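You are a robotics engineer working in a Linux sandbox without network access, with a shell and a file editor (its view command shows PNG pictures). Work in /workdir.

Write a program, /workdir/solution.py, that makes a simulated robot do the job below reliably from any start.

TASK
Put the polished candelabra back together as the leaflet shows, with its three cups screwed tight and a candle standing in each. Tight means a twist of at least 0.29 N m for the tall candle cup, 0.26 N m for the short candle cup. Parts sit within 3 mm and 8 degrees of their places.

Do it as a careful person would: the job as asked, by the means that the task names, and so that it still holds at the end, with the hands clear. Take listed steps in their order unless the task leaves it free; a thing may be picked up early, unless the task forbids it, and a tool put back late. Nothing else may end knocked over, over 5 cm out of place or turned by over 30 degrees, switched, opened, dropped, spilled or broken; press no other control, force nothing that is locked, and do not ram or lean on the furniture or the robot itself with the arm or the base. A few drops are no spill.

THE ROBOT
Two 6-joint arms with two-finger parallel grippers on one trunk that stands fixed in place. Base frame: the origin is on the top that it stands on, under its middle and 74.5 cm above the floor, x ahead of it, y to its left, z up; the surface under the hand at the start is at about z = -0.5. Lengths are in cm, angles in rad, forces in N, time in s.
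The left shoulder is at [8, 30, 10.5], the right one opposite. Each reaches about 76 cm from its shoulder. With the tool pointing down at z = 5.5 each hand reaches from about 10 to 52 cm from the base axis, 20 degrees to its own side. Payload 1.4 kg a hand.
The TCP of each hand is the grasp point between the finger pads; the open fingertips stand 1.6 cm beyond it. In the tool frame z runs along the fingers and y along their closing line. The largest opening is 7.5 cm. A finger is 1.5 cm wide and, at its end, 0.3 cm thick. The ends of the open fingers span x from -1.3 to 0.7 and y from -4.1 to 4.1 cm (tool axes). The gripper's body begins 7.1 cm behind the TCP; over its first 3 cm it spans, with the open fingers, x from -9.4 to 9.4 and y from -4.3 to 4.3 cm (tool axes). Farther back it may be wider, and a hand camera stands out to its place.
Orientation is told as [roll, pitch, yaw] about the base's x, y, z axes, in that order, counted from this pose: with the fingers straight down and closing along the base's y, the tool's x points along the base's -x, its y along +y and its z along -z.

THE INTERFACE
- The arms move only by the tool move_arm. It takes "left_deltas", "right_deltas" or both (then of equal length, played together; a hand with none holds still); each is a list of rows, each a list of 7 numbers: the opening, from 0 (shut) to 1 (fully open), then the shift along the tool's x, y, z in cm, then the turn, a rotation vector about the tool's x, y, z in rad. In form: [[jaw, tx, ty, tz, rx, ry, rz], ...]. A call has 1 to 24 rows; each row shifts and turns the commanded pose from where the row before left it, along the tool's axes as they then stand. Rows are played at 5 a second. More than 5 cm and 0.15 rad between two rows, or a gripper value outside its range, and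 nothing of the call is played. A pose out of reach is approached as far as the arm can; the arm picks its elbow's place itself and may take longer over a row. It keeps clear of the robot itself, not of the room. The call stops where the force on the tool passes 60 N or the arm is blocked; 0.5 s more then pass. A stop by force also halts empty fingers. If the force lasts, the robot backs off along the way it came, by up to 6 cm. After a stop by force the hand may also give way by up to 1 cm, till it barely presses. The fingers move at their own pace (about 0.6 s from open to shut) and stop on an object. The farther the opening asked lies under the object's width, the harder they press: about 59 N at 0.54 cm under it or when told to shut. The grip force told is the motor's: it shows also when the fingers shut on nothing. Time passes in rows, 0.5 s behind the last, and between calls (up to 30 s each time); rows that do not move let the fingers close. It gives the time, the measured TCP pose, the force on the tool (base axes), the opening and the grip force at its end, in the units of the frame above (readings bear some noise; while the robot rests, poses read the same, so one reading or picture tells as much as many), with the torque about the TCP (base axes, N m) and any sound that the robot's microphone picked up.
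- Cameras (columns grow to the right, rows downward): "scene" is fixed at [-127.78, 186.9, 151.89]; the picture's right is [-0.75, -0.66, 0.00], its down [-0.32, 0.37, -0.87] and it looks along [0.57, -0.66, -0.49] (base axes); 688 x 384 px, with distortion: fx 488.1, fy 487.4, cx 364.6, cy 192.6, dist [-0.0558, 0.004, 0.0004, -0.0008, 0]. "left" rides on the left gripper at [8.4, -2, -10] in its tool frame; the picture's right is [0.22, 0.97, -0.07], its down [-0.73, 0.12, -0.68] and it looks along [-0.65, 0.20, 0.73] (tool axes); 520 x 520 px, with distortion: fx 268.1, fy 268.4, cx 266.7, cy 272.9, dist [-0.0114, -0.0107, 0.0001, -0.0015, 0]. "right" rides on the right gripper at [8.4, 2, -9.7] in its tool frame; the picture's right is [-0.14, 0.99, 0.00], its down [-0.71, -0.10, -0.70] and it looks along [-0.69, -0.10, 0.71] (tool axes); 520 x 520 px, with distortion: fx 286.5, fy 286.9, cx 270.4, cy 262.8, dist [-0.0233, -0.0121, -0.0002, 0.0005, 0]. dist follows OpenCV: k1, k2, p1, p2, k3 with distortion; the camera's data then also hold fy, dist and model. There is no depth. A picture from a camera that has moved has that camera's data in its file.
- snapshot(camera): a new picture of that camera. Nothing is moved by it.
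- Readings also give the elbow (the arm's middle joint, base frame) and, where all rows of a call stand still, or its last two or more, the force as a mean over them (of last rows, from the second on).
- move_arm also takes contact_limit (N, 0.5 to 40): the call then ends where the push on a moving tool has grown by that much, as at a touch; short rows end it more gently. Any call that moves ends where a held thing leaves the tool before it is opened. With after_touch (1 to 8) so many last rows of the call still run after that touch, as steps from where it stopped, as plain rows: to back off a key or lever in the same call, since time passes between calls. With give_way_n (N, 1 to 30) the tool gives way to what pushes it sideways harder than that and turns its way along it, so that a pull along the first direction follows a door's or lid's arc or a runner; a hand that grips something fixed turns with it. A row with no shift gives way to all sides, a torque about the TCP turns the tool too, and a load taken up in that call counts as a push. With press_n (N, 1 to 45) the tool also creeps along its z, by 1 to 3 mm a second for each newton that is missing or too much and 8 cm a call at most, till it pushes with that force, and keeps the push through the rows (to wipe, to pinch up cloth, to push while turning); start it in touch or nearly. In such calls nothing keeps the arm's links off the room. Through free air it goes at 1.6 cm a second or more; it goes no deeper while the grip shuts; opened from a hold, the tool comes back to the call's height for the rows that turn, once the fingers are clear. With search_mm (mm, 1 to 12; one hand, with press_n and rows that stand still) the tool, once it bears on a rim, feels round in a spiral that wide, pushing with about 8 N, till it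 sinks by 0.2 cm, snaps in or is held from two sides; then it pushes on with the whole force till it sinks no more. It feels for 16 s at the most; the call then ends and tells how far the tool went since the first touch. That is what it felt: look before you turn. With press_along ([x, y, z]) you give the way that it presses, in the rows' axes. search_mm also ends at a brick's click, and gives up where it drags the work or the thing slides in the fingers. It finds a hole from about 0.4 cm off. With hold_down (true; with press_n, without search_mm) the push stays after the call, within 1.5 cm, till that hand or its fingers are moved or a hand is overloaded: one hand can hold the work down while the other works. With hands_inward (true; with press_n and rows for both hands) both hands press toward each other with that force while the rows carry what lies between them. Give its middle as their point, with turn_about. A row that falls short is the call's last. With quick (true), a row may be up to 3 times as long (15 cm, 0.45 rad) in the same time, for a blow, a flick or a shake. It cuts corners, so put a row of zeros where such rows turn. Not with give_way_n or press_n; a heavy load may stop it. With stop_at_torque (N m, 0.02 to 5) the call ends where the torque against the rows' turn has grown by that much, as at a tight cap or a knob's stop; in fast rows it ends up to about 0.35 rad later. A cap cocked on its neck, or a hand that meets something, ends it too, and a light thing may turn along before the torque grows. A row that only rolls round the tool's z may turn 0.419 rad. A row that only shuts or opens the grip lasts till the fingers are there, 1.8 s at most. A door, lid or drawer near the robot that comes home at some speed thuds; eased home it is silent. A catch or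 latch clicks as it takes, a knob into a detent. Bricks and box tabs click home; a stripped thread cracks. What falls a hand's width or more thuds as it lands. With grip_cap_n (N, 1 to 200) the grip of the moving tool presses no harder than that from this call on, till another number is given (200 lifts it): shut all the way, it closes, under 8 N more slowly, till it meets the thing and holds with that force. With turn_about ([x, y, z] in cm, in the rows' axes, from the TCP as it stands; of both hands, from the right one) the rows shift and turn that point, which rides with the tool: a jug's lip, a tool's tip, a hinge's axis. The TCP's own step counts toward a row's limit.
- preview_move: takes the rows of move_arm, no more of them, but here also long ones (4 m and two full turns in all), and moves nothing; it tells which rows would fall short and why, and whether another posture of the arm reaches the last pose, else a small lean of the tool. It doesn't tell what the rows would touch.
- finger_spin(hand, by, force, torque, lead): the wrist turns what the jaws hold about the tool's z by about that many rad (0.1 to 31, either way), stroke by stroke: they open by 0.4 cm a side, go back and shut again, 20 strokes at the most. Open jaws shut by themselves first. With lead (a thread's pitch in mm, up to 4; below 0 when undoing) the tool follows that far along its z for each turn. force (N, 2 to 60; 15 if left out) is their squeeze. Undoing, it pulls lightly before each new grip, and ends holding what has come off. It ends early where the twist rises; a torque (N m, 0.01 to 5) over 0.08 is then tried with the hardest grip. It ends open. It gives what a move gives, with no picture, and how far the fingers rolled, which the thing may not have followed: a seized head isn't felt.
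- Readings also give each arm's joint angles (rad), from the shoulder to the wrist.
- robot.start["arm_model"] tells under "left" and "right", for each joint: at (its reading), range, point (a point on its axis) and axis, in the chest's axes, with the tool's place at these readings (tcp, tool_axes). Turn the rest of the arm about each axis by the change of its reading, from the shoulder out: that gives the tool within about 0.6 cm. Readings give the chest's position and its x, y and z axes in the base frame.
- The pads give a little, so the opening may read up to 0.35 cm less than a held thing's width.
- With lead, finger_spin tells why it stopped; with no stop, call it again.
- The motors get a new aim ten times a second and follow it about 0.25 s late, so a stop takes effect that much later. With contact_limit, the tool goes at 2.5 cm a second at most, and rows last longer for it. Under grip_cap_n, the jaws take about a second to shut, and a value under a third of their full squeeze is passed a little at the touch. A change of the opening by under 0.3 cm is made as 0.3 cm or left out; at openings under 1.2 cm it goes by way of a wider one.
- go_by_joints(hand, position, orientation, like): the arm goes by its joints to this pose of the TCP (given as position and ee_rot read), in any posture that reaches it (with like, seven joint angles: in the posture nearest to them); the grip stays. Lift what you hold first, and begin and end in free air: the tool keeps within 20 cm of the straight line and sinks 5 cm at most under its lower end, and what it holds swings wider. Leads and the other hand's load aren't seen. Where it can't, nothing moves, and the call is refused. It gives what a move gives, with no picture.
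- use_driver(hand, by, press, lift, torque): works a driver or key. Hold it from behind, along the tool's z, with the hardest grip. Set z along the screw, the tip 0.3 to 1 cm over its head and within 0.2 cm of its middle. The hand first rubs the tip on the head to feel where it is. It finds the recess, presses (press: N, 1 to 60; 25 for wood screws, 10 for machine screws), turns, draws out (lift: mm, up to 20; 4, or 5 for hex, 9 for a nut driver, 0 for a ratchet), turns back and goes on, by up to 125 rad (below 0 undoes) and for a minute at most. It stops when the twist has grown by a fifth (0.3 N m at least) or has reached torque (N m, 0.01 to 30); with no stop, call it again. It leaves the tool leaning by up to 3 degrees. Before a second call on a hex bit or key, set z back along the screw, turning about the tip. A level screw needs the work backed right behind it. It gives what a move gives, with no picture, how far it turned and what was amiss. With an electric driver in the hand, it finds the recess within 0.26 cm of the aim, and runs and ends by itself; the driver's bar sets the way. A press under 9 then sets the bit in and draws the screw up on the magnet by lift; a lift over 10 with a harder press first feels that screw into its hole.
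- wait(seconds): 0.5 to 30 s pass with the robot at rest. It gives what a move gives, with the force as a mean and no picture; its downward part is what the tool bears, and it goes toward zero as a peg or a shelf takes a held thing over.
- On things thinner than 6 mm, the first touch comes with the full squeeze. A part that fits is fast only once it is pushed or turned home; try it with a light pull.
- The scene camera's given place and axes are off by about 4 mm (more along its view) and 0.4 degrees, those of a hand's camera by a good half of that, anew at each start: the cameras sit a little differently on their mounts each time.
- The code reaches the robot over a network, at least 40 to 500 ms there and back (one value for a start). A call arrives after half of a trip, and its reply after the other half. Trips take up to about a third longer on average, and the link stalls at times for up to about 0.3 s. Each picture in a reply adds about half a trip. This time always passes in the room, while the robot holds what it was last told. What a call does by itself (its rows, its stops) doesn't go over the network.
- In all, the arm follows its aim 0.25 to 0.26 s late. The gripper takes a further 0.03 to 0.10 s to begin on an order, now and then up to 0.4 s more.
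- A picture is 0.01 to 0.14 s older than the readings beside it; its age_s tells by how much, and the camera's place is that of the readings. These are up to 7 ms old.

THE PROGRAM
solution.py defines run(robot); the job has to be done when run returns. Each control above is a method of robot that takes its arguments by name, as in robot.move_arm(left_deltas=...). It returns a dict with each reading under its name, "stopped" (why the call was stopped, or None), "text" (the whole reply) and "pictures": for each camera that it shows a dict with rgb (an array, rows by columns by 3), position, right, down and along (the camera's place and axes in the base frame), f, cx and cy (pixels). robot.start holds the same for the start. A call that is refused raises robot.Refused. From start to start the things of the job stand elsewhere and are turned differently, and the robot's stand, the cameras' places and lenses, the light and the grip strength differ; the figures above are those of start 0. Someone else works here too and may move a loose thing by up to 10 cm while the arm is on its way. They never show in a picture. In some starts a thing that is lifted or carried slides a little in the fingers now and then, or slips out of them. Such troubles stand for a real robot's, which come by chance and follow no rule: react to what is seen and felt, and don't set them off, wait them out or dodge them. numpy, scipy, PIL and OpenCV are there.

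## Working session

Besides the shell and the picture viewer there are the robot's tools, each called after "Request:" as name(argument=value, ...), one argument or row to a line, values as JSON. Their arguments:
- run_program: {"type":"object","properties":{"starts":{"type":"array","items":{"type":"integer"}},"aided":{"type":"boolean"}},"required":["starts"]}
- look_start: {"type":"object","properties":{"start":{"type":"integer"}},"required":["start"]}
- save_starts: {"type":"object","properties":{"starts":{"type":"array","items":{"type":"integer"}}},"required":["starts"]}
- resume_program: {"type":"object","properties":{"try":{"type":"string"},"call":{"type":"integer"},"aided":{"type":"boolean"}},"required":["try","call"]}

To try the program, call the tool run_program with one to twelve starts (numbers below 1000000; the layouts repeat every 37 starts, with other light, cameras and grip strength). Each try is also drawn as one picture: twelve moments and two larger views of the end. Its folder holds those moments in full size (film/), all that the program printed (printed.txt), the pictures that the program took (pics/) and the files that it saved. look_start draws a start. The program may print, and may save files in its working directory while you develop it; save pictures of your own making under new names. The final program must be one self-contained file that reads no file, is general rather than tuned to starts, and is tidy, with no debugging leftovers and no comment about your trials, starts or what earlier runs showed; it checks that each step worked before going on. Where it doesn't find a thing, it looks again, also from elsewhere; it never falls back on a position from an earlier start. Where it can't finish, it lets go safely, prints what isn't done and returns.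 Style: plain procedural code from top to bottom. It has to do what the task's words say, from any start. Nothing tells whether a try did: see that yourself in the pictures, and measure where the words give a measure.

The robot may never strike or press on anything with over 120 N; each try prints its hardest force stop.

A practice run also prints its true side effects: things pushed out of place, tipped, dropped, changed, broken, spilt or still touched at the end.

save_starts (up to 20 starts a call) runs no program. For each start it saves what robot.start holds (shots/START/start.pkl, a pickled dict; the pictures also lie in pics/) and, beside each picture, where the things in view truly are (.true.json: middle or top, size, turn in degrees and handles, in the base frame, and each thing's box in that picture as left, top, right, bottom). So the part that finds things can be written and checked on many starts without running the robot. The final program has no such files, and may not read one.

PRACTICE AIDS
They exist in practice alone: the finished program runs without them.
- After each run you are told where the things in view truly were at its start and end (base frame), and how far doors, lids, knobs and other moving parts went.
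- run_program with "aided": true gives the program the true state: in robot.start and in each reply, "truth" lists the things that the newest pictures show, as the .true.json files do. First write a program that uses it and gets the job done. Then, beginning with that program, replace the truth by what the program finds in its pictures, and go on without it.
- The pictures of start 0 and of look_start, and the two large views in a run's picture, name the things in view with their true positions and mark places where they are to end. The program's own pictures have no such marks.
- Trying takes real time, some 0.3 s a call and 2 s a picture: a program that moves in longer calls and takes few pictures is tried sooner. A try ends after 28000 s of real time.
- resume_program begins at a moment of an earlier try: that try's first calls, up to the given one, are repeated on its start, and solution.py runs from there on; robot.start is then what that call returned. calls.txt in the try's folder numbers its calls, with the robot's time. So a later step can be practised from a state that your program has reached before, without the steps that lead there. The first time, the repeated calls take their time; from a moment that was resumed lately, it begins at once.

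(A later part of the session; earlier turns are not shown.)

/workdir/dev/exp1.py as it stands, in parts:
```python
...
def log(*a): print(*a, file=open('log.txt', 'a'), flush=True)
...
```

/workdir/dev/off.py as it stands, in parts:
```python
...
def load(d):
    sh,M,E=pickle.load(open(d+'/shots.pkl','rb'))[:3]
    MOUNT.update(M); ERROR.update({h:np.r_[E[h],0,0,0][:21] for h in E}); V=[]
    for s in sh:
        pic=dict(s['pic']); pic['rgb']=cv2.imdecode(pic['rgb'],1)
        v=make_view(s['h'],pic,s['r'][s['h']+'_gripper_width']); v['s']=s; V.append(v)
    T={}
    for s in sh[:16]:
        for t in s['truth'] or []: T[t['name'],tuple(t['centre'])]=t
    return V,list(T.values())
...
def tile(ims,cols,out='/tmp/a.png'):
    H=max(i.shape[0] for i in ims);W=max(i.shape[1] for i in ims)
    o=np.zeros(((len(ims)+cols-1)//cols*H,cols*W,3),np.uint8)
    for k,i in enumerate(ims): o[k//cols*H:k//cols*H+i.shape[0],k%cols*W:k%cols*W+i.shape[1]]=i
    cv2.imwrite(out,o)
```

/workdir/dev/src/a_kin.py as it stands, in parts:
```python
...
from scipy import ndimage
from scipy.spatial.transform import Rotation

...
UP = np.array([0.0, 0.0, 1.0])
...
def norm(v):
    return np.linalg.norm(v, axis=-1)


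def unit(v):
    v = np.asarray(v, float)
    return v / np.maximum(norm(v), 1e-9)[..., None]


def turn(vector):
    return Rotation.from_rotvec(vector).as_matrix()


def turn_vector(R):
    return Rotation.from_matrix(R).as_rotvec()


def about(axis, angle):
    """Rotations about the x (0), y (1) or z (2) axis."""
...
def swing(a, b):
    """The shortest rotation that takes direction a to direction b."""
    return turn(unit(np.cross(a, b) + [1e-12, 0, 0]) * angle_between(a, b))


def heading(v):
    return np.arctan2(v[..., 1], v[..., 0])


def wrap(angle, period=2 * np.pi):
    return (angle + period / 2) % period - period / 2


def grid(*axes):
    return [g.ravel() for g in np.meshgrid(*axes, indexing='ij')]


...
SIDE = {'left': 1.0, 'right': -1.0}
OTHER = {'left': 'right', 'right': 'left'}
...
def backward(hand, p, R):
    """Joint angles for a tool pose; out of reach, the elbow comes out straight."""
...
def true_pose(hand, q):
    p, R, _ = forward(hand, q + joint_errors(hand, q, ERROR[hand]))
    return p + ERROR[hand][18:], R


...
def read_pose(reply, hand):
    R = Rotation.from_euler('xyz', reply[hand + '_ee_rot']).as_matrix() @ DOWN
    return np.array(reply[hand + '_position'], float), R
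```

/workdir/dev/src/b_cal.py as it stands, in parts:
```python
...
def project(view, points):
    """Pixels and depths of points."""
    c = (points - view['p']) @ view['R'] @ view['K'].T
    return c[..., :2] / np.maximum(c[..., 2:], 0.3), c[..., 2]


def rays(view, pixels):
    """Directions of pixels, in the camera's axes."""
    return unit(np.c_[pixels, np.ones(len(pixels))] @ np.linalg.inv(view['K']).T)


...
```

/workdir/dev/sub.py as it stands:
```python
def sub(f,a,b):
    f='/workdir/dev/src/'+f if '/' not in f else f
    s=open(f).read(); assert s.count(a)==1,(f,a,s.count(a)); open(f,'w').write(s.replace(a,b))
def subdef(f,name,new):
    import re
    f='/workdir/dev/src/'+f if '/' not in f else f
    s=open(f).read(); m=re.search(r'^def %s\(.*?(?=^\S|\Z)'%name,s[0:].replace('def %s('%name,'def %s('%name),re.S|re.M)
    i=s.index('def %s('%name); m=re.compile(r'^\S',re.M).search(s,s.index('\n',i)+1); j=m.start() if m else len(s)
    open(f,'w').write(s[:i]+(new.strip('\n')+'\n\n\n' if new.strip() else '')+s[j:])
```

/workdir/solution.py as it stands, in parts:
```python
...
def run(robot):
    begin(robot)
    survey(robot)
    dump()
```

View /tmp/a.png

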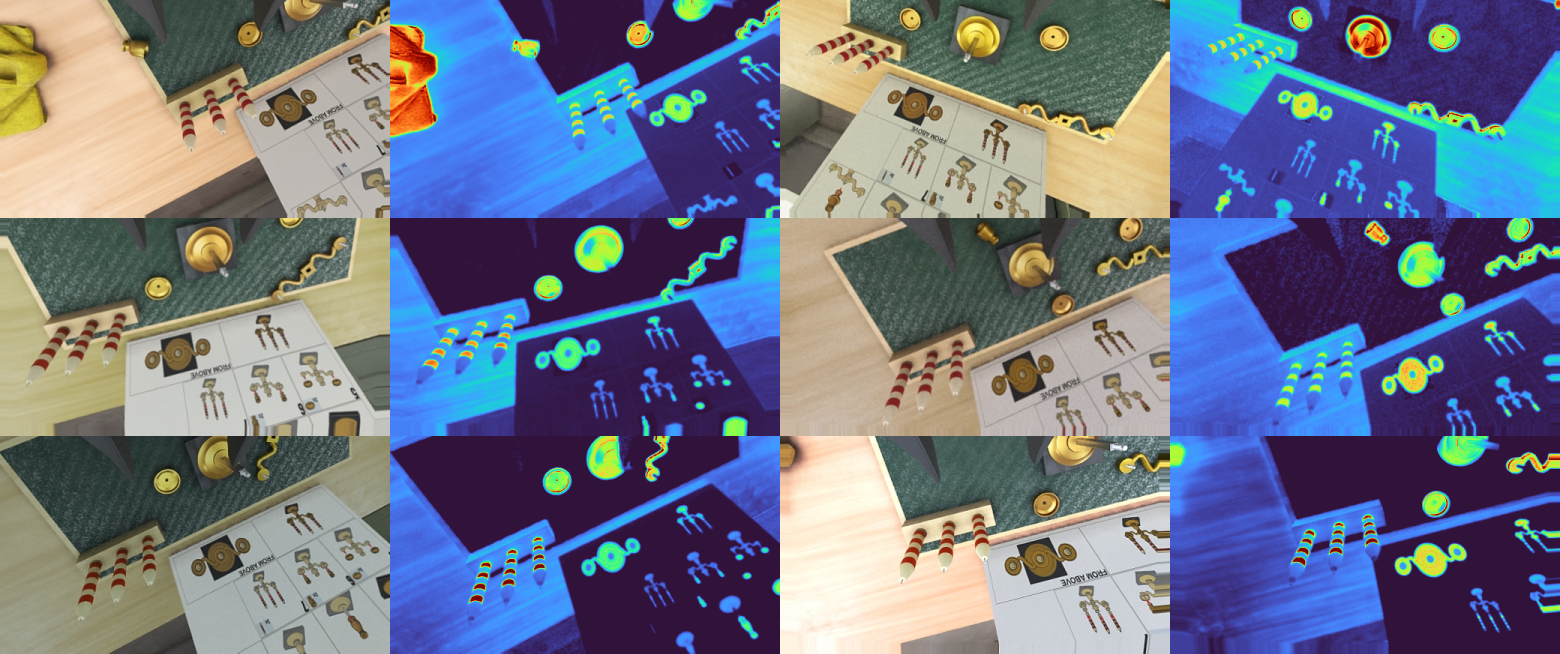

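```bash
cd /workdir; cat > dev/src/c_shape.py <<'E'
# ---------------------------------------------------------------- shapes
# A shape is a union of convex pieces. A thing is a shape with a place 'p', a rotation 'R' and a 'size'.

BRASS, STEEL, DARK, WAX, WOOD = range(5)


def circle(radius, z, x=0.0, sides=32):
    a = np.arange(sides) * 2 * np.pi / sides
    radius *= 2 / (1 + np.cos(np.pi / sides))
    return np.c_[x + radius * np.cos(a), radius * np.sin(a), np.full(sides, z)]


def rectangle(half_x, half_y, z):
    return np.array([[half_x, half_y, z], [-half_x, half_y, z], [-half_x, -half_y, z], [half_x, -half_y, z]])


def block(low, high, material):
    return [(np.array(grid(*zip(low, high)), float).T, material)]


def lathe(profile, material, x=0.0):
    """The convex pieces of a turned part, from its (radius, height) pairs."""
    runs = [[profile[0]]]
    for before, (r, z), after in zip(profile, profile[1:], profile[2:] + [None]):
        runs[-1].append((r, z))
        if after and (r - before[0]) * (after[1] - z) < (z - before[1]) * (after[0] - r):
            runs.append([(r, z)])
    return [(np.vstack([circle(r, z, x) for r, z in run]), material) for run in runs if run[-1][1] > run[0][1]]


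def tube(path, radius, material):
    pieces = []
    for a, b in zip(np.array(path[:-1], float), np.array(path[1:], float)):
        ring = circle(radius, 0, sides=16) @ swing(UP, b - a).T
        pieces.append((np.vstack([ring + a, ring + b]), material))
    return pieces


def make_shape(pieces, marks=(), spacing=0.22):
    """Face planes for casting rays, and points along the edges for outlines.

    Marks are level loops on top faces, such as holes, each with the material that lies around it.
    """
    planes, edges = [], []
    for corners, material in pieces:
        hull = ConvexHull(corners)
        faces = hull.equations
        planes.append(np.unique(faces.round(4), axis=0))
        for i, k in zip(*np.nonzero(hull.neighbors > np.arange(len(faces))[:, None])):
            j = hull.neighbors[i, k]
            if faces[i, :3] @ faces[j, :3] < 0.99999:
                a, b = corners[np.delete(hull.simplices[i], k)]
                edges.append((a, b, faces[i], faces[j], faces[i, :3] + faces[j, :3], material, 0))
    for loop, material in marks:
        for a, b in zip(loop, np.roll(loop, -1, 0)):
            edges.append((a, b, [0, 0, 1, -a[2] - 1], [0, 0, 0, -1], np.cross(UP, b - a), material, 1))
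    rows = []
    for a, b, *rest in edges:
        count = max(1, round(norm(b - a) / spacing))
        rows += [np.hstack([a + (b - a) * (k + 0.5) / count, (b - a) / count, *rest]) for k in range(count)]
    rows = np.array(rows)
    middle = (rows[:, :3].min(0) + rows[:, :3].max(0)) / 2
    return {'planes': np.vstack(planes), 'starts': np.cumsum([0] + [len(p) for p in planes[:-1]]),
            'materials': np.array([material for _, material in pieces]),
            'middle': middle, 'radius': norm(rows[:, :3] - middle).max() + spacing,
            'points': rows[:, :3], 'steps': rows[:, 3:6], 'faces': rows[:, 6:14].reshape(-1, 2, 4),
            'outward': unit(rows[:, 14:17]), 'material': rows[:, 17].astype(int), 'mark': rows[:, 18] > 0}


def make_thing(kind, p, R, size=1.0):
    return {'kind': kind, 'p': np.array(p, float), 'R': np.array(R, float), 'size': size}


def to_world(thing, points):
    return thing['p'] + thing['size'] * np.asarray(points, float) @ thing['R'].T


def to_local(thing, points):
    return (points - thing['p']) @ thing['R'] / thing['size']


def middle_of(thing):
    return to_world(thing, SHAPES[thing['kind']]['middle'])


E
cat > dev/src/d_models.py <<'E'
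BOARD_HALF, BOARD_THICKNESS = (33.45, 16.25), 0.85
RACK = (16.0, 7.4, 0.0), (32.6, 11.6, 2.3)
PROFILES = {
    'stem': [(1.5, 0), (1.5, 0.3), (1.1, 0.8), (1.7, 2.0), (1.6, 2.9), (0.9, 4.6), (1.35, 5.3), (1.35, 5.72)],
    'tall cup': [(1.2, 0), (1.2, 0.3), (0.5, 0.9), (0.7, 1.8), (2.27, 2.4), (2.27, 2.6), (1.4, 2.7), (1.4, 5.2)],
    'short cup': [(1.05, 0), (1.05, 0.3), (0.45, 0.7), (0.5, 1.1), (1.4, 1.7), (1.4, 3.6), (1.45, 3.6), (1.45, 3.8)],
    'pan': [(1.6, 0), (2.5, 0.6), (2.5, 1.14)],
    'candle': [(1.0, 0), (1.0, 9.5), (0.2, 11.0)],
}
SCROLL = np.array([[1.3, 0, 0.6], [3.0, 1.5, 0.6], [5.3, -1.6, 0.6], [7.0, 0, 0.6]])
SHAPES = {kind: make_shape(lathe(profile, WAX if kind == 'candle' else BRASS)) for kind, profile in PROFILES.items()}
SHAPES['board'] = make_shape(block(*RACK, WOOD), [(rectangle(32.25, 15.05, 0), WOOD)], spacing=1.0)
SHAPES['foot'] = make_shape(
    block((-5.35, -5.35, 0), (5.35, 5.35, 1.2), DARK) + lathe([(4.5, 1.2), (4.5, 1.5), (3.2, 2.3), (1.7, 2.6), (1.7, 3.1)], BRASS)
    + block((-0.45, -0.45, 3.1), (0.45, 0.45, 9.9), STEEL) + lathe([(0.3, 9.9), (0.3, 11.0), (0.15, 11.2)], STEEL))
FINGER = [(np.array([[0.7, 0, 1.5], [-0.5, 0, 1.5], [0.7, 0.3, 1.5], [-0.5, 0.3, 1.5], [0.7, 0.8, -1.2], [-3.0, 0.7, -1.2],
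                     [0.7, 0.2, -6.0], [0.7, 1.2, -6.0], [-7.5, 0.2, -6.0], [-7.5, 1.2, -6.0]]), DARK),
          (np.array([[0.7, 0.1, -1.2], [0.7, 0.8, -1.2], [-2.5, 0.5, -1.2], [0.7, 2.4, -5.2], [0.7, 2.4, -7.3],
                     [0.7, 0.3, -7.3], [-4.0, 2.4, -7.3], [-4.0, 0.3, -7.3]]), DARK)]
FINGER += block((-9.4, 0.2, -6.0), (-5.0, 1.4, -4.5), DARK)
SHAPES['finger'] = make_shape(FINGER, spacing=3)
SHAPES['palm'] = make_shape(block((-9.4, -4.4, -10), (0.9, 4.4, -6.3), DARK) + tube([(-4.4, 0, -10), (-4.4, 0, -20)], 3.6, DARK)
                            + tube([(-2, 0, -11.5), (9, 0, -11.5)], 1.5, DARK), spacing=3)


E
cat > dev/src/e_see.py <<'E'
# ---------------------------------------------------------------- fitting shapes to pictures

WHITE, WOOD_YELLOW = {}, {}
FREE, LEVEL = np.array([1, 1, 1, 0.4, 0.4, 0.4, 1e-4]), np.array([1, 1, 1, 1e-4, 1e-4, 0.4, 1e-4])


def hand_things(p, R, width):
    """A hand, as things that hide others."""
    return [make_thing('palm', p, R)] + [make_thing('finger', p + R[:, 1] * s * width / 2, R * [1, s, 1]) for s in (1, -1)]


def cast(origin, directions, things):
    """How far rays go till they meet one of the things, and the material there (-1 for none)."""
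    distance, material = np.full(len(directions), np.inf), np.full(len(directions), -1)
    for thing in things:
        shape = SHAPES[thing['kind']]
        o, d = to_local(thing, origin), directions @ thing['R']
        near = np.nonzero(norm(np.cross(d, shape['middle'] - o)) < shape['radius'])[0]
        if len(near) == 0:
            continue
        slope = (shape['planes'][:, :3] @ d[near].T).astype(np.float32) + 1e-12
        t = -(shape['planes'] @ np.r_[o, 1]).astype(np.float32)[:, None] / slope
        enter = np.maximum.reduceat(np.where(slope < 0, t, 0), shape['starts'])
        leave = np.minimum.reduceat(np.where(slope > 0, t, np.inf), shape['starts'])
        enter = np.where(enter < leave, enter * thing['size'], np.inf)
        closer = enter.min(0) < distance[near]
        distance[near[closer]] = enter.min(0)[closer]
        material[near[closer]] = shape['materials'][enter.argmin(0)[closer]]
    return distance, material


def sample(image, pixels):
    flat = pixels.reshape(-1, 2).astype(np.float32)
    padded = np.resize(flat, (len(flat) // 1000 + 1, 1000, 2))
    values = cv2.remap(image, padded, None, cv2.INTER_LINEAR)
    return values.reshape((-1,) + image.shape[2:])[:len(flat)].reshape(pixels.shape[:-1] + image.shape[2:]).astype(np.float32)


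def tints(view):
    """How yellow and how red each pixel is."""
    r, g, b = cv2.split((cv2.GaussianBlur(view['rgb'].astype(np.float32), (0, 0), 0.6) + 4) / WHITE[view['hand']])
    return np.log((r + g) / (2 * b)), np.log(r / g)


def ramp(values, low, high):
    return np.clip((values - low) / (high - low), 0, 1)


def mark_open(view):
    """Notes where the hand does not hide the picture."""
    rows, columns = view['rgb'].shape[:2]
    v, u = np.mgrid[4:rows:8, 4:columns:8]
    directions = rays(view, np.c_[u.ravel(), v.ravel()]) @ view['R'].T
    hidden = cast(view['p'], directions, hand_things(*view['tool'], view['width']))[1].reshape(u.shape) >= 0
    view['open'] = (cv2.resize(hidden.astype(np.float32), (columns, rows)) == 0).astype(np.uint8)


def mark_colours(view):
    """Notes where the picture shows brass and the red of the candles."""
    yellow, red = tints(view)
    wood = WOOD_YELLOW[view['hand']]
    stripe = ramp(red - 0.55 * yellow, 0.15, 0.4)
    view['brass'] = (255 * ramp(yellow, wood + 0.06, wood + 0.26) * (1 - stripe)).astype(np.uint8)
    view['red'] = (255 * stripe).astype(np.uint8)


def outline(view, thing, others):
    """The points of a thing's outline that a view shows, with their outward normals in the picture."""
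    shape = SHAPES[thing['kind']]
    facing = shape['faces'] @ np.r_[to_local(thing, view['p']), 1] > 0
    index = np.nonzero(facing[:, 0] != facing[:, 1])[0]
    points = to_world(thing, shape['points'][index])
    pixels, depth = project(view, points)
    inside = (depth > 2) & (pixels > 6).all(1) & (pixels < np.array(view['rgb'].shape[1::-1]) - 7).all(1)
    index, points, pixels = index[inside], points[inside], pixels[inside]
    along = project(view, points + shape['steps'][index] @ thing['R'].T)[0] - pixels
    outward = project(view, points + 0.05 * shape['outward'][index] @ thing['R'].T)[0] - pixels
    normals = unit(along[:, ::-1] * [1, -1])
    normals *= np.where((normals * outward).sum(1) < 0, -1, 1)[:, None]
    distance, behind = cast(view['p'], rays(view, pixels + 0.8 * normals) @ view['R'].T, [thing] + others + view['hands'])
    material, mark = shape['material'][index], shape['mark'][index]
    seen = (distance > norm(points - view['p']) - 0.5 * mark) & (mark | (behind != material))
    return {'points': points[seen], 'pixels': pixels[seen], 'normals': normals[seen], 'material': material[seen],
            'mark': mark[seen], 'length': np.minimum(norm(along[seen]), 5)}


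def edge_scores(view, edge, reach):
    """How much the picture looks like the thing's edge at steps across its outline."""
    offsets = np.arange(-reach - 2.5, reach + 2.6, 0.5)
    pixels = edge['pixels'][:, None] + offsets[:, None] * edge['normals'][:, None]
    colour = sample(view['rgb'], pixels)
    change = norm(colour[:, 6:-4] - colour[:, 4:-6])
    brass = ndimage.uniform_filter1d(sample(view['brass'], pixels) / 255, 3, axis=1)
    leaves_brass = np.clip(brass[:, 1:-9] - brass[:, 9:-1], 0, 1)
    change *= np.where((edge['material'] == BRASS)[:, None] & ~edge['mark'][:, None], 0.25 + 0.75 * leaves_brass, 1)
    return offsets[5:-5], (change / (change.max(1, keepdims=True) + 5)) ** 2


def fit(thing, views, others=(), spread=FREE, reaches=(8, 4, 3)):
    """Moves a thing till its outline lies on the views' edges. Spread: how far shift, turn and size may go."""
    start, thing = thing, dict(thing)
    trust = 1 / np.asarray(spread, float) ** 2
    for reach in reaches:
        pivot = middle_of(thing)
        slopes, scores, weights = [], [], []
        for view in views:
            edge = outline(view, thing, list(others))
            if len(edge['points']) < 5:
                continue
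            offsets, score = edge_scores(view, edge, reach)
            moved = project(view, edge['points'][:, None] + 1e-3 * np.eye(3))[0] - edge['pixels'][:, None]
            push, lever = (moved * edge['normals'][:, None]).sum(2) / 1e-3, edge['points'] - pivot
            slopes.append(np.c_[push, np.cross(lever, push), (lever * push).sum(1)])
            scores.append(score)
            weights.append(edge['length'] / 5)
        if not slopes:
            break
        J, scores, weights = np.vstack(slopes), np.vstack(scores), np.concatenate(weights)
        gone = np.r_[pivot - middle_of(start), turn_vector(thing['R'] @ start['R'].T), thing['size'] / start['size'] - 1]
        x = np.zeros(7)
        for blur in np.geomspace(reach / 1.5, max(0.8, reach / 5), 8):
            pull = scores * np.exp(-0.5 * ((offsets - (J @ x)[:, None]) / blur) ** 2)
            mass = pull.sum(1) + 1e-9
            w = weights * mass / (mass + 1) / blur ** 2
            x = np.linalg.solve(J.T @ (J * w[:, None]) + np.diag(trust), J.T @ (w * (pull @ offsets) / mass) - trust * gone)
        R = turn(x[3:6])
        thing.update(p=pivot + x[:3] + (1 + x[6]) * R @ (thing['p'] - pivot), R=R @ thing['R'], size=thing['size'] * (1 + x[6]))
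    return thing


E
cat > dev/src/f_find.py <<'E'
# ---------------------------------------------------------------- finding things

def seen_values(view, image, points):
    """An image's values at points in the room; nan where the view does not show them."""
    pixels, depth = project(view, points)
    return np.where((depth > 2) & (sample(view['open'], pixels) > 0), sample(image, pixels), np.nan)


def mean_seen(views, images, points, doubt=0.01):
    total, count = np.zeros(points.shape[:-1]), np.zeros(points.shape[:-1])
    for view, image in zip(views, images):
        values = seen_values(view, image, points)
        total += np.nan_to_num(values)
        count += np.isfinite(values)
    return total / (count + doubt)


def find_board(views):
    """Finds the green board, and from it the colours in which each camera shows grey and wood."""
    for hand in SIDE:
        own = [view for view in views if view['hand'] == hand]
        grey = np.median([view['rgb'][view['open'] == 0].mean(0) + 4 for view in own], 0)
        WHITE[hand] = (grey / grey[1]).astype(np.float32)
    yellows = [tints(view)[0] for view in views]
    x, y = np.mgrid[5:62:0.5, -60:60:0.5]
    top = np.stack([x, y, 0 * x + 0.3], -1)
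    green = mean_seen(views, [(tints(view)[1] < -0.04).astype(np.uint8) for view in views], top) > 0.5
    labels, _ = ndimage.label(ndimage.binary_opening(green, iterations=2))
    mat = labels == np.bincount(labels.ravel())[1:].argmax() + 1
    centre, sides, angle = cv2.minAreaRect(np.c_[x[mat], y[mat]].astype(np.float32))
    yaw = wrap(np.radians(angle) + (np.pi / 2 if sides[0] > sides[1] else 0), np.pi) - np.pi / 2
    board = make_thing('board', [*centre, 0.3], about(2, yaw), max(sides) / 64.2)
    local = to_local(board, top)
    table = ((np.abs(local[..., 0]) > 35) | (local[..., 1] < -18)) & (np.abs(local[..., 0]) < 43) & (local[..., 1] < 14) & (x > 11)
    for hand in SIDE:
        WOOD_YELLOW[hand] = np.nanpercentile([seen_values(view, yellow, top[table])
                                              for view, yellow in zip(views, yellows) if view['hand'] == hand], 65)
    for view in views:
        mark_colours(view)
    return fit(board, views, spread=[2, 2, 2, 0.002, 0.002, 0.1, 0.05], reaches=(10, 6, 3))


E
python3 - <<'E'
exec(open('dev/sub.py').read())
sub('a_kin.py',"from scipy.spatial.transform","from scipy.spatial import ConvexHull\nfrom scipy.spatial.transform")
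sub('dev/off.py',"v['s']=s; V.append(v)","v['s']=s; V.append(v); o=OTHER[s['h']]\n        v['hands']=hand_things(*v['tool'],v['width'])+hand_things(*true_pose(o,backward(o,*read_pose(s['r'],o))),s['r'][o+'_gripper_width']); mark_open(v)")
E
cat >> dev/off.py <<'E'
def overlay(v,things,centre,half,sz=300,others=()):
    """crop around a world point, half in cm"""
    c,z=project(v,np.array(centre,float)); r=half*v['K'][0,0]/z*norm(centre-v['p'])/z; k=sz/(2*r)
    up=project(v,centre+UP*.5)[0]-c; a=np.arctan2(up[0],-up[1]) if norm(up)>.15*r/half*.5 else np.pi
    A=k*np.array([[np.cos(a),np.sin(a)],[-np.sin(a),np.cos(a)]]); M=np.c_[A,sz/2-A@c]
    im=cv2.warpAffine(v['rgb'][:,:,::-1].copy(),M,(sz,sz),flags=cv2.INTER_CUBIC)
    for i,t in enumerate(things):
        e=outline(v,t,[o for o in things if o is not t]+list(others))
        for p in e['pixels']@A.T+M[:,2]: cv2.circle(im,(int(p[0]*16),int(p[1]*16)),14,[(255,0,255),(255,255,0),(0,0,255),(255,0,0)][i%4],-1,cv2.LINE_AA,4)
    return im
def near_views(V,c,n=4):
    c=np.array(c,float)
    ok=[v for v in V if np.isfinite(seen_values(v,v['open'],c[None]))[0]]
    return sorted(ok,key=lambda v:norm(v['p']-c))[:n]
E
cat > /tmp/t.py <<'E'
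exec(open('dev/off.py').read())
ims=[]
for d in range(12):
    V,T=load(f'data/{d}'); V=V[:16]; t0=time.time()
    b=find_board(V); tb=[t for t in T if 'board' in t['name']][0]; tf=[t for t in T if 'foot' in t['name']][0]
    f=fit(dict(b,kind='foot'),V,spread=[1,1,1,.002,.002,.1,.03])
    print(d,b['p']-[*tb['centre'][:2],tf['foot_top_z'][0]],'%.1f'%(np.degrees(heading(b['R'][:,0]))-tb['yaw']),np.degrees(b['R'][:2,2]),'%.4f %.4f'%(b['size']/tb['size'][0]*66.9,f['size']/b['size']),to_local(b,f['p']),'%.1f s'%(time.time()-t0))
    if d==0:
        for v in near_views(V,b['p'],5): ims.append(overlay(v,[f],b['p']+[0,0,5],8))
        c=to_world(b,[24,9,4])
        for v in near_views(V,c,5): ims.append(overlay(v,[b],c,11))
tile(ims,5)
E
OMP_NUM_THREADS=1 python3 /tmp/t.py
```

```text
0 [-0.5  -0.37  0.19] 0.9 [0.89 0.19] 1.0023 0.9573 [-0.02  0.03  0.47] 0.4 s
1 [-0.55 -0.16  0.13] 0.4 [ 1.09 -0.14] 1.0015 0.9525 [0.05 0.02 0.61] 0.4 s
2 [-0.66  0.01  0.17] 0.3 [0.83 0.03] 1.0062 0.9508 [0.11 0.01 0.64] 0.4 s
3 [-0.74  0.19  0.31] -0.3 [ 1.15 -0.04] 1.0032 0.9564 [-0.04  0.05  0.58] 0.4 s
4 [-0.54  0.33  0.03] -0.2 [0.65 0.13] 1.0040 0.9504 [-0.01  0.04  0.57] 0.3 s
5 [-0.41  0.07  0.13] -0.6 [0.75 0.01] 0.9995 0.9485 [-0.05  0.04  0.61] 0.3 s
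6 [-0.7  -0.38  0.46] 0.8 [0.62 0.13] 1.0039 0.9525 [ 0.   -0.03  0.55] 0.3 s
7 [-0.16 -0.57  0.16] 0.7 [0.77 0.04] 1.0030 0.9456 [-0.05 -0.03  0.69] 0.3 s
8 [-0.44 -0.09  0.08] -0.5 [ 0.84 -0.05] 1.0009 0.9470 [-0.06 -0.03  0.6 ] 0.3 s
9 [-0.57 -0.42  0.22] 0.3 [ 0.9  -0.18] 1.0013 0.9586 [-0.06  0.06  0.53] 0.4 s
10 [-0.05 -0.14 -0.1 ] -0.1 [ 0.51 -0.25] 1.0035 0.9520 [-0.01  0.01  0.6 ] 0.3 s
11 [-0.62  0.57  0.18] 0.1 [0.88 0.52] 1.0121 0.9368 [ 0.34 -0.02  0.84] 0.4 s
```

View /tmp/a.png

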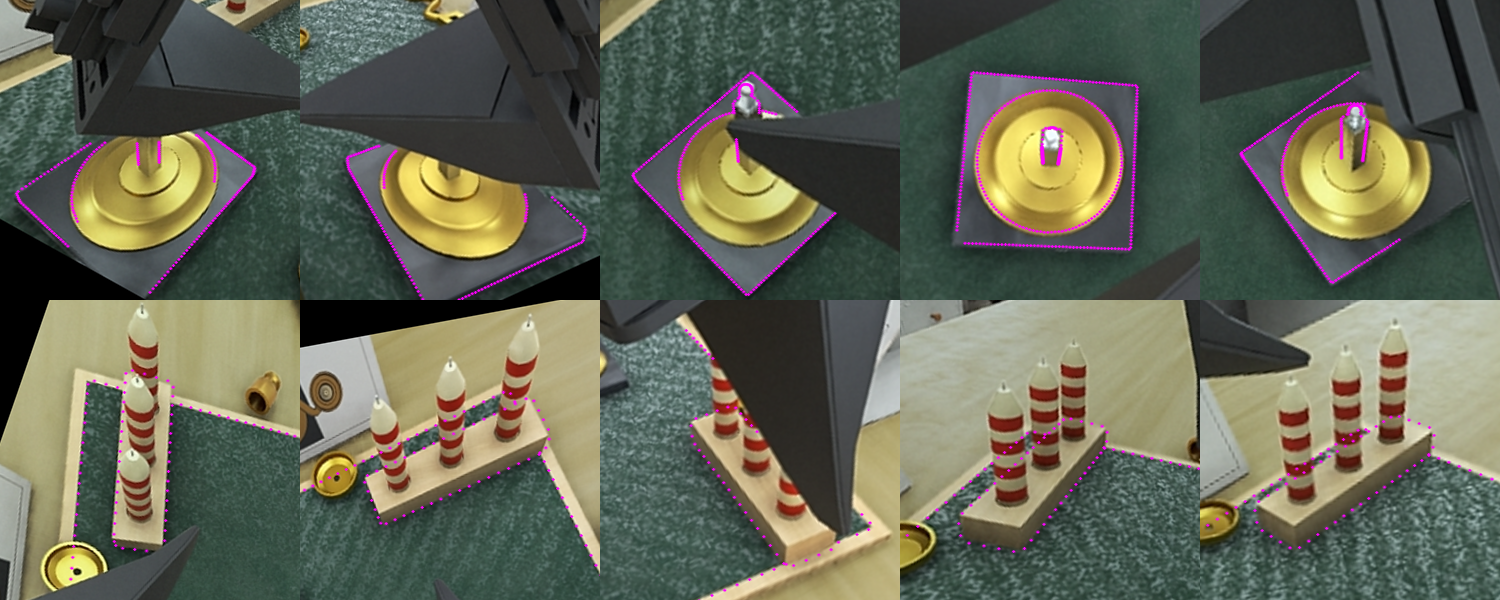

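```bash
cd /workdir; ls; ls dev dev/src data runs 2>/dev/null | head -100; wc dev/src/*.py
```

```text
data
dev
pics
runs
shots
solution.py
start0
data:
0
1
10
11
2
3
4
5
6
7
8
9

dev:
base.py
crop.py
exp0.py
exp1.py
fitkin.py
kin.py
mont.py
off.py
pick_survey.py
sfm.py
src
sub.py

dev/src:
a_kin.py
b_cal.py
c_shape.py
d_models.py
e_see.py
f_find.py

runs:
003_start0
004_start0
005_start0
005_start4
005_start7
006_start5
006_start6
007_start0
007_start1
007_start10
007_start11
007_start2
007_start3
007_start4
007_start7
007_start8
007_start9
  169   860  5974 dev/src/a_kin.py
  119   759  6124 dev/src/b_cal.py
   85   463  3580 dev/src/c_shape.py
   25   261  1887 dev/src/d_models.py
  130   829  6807 dev/src/e_see.py
   42   273  2216 dev/src/f_find.py
  570  3445 26588 total
```

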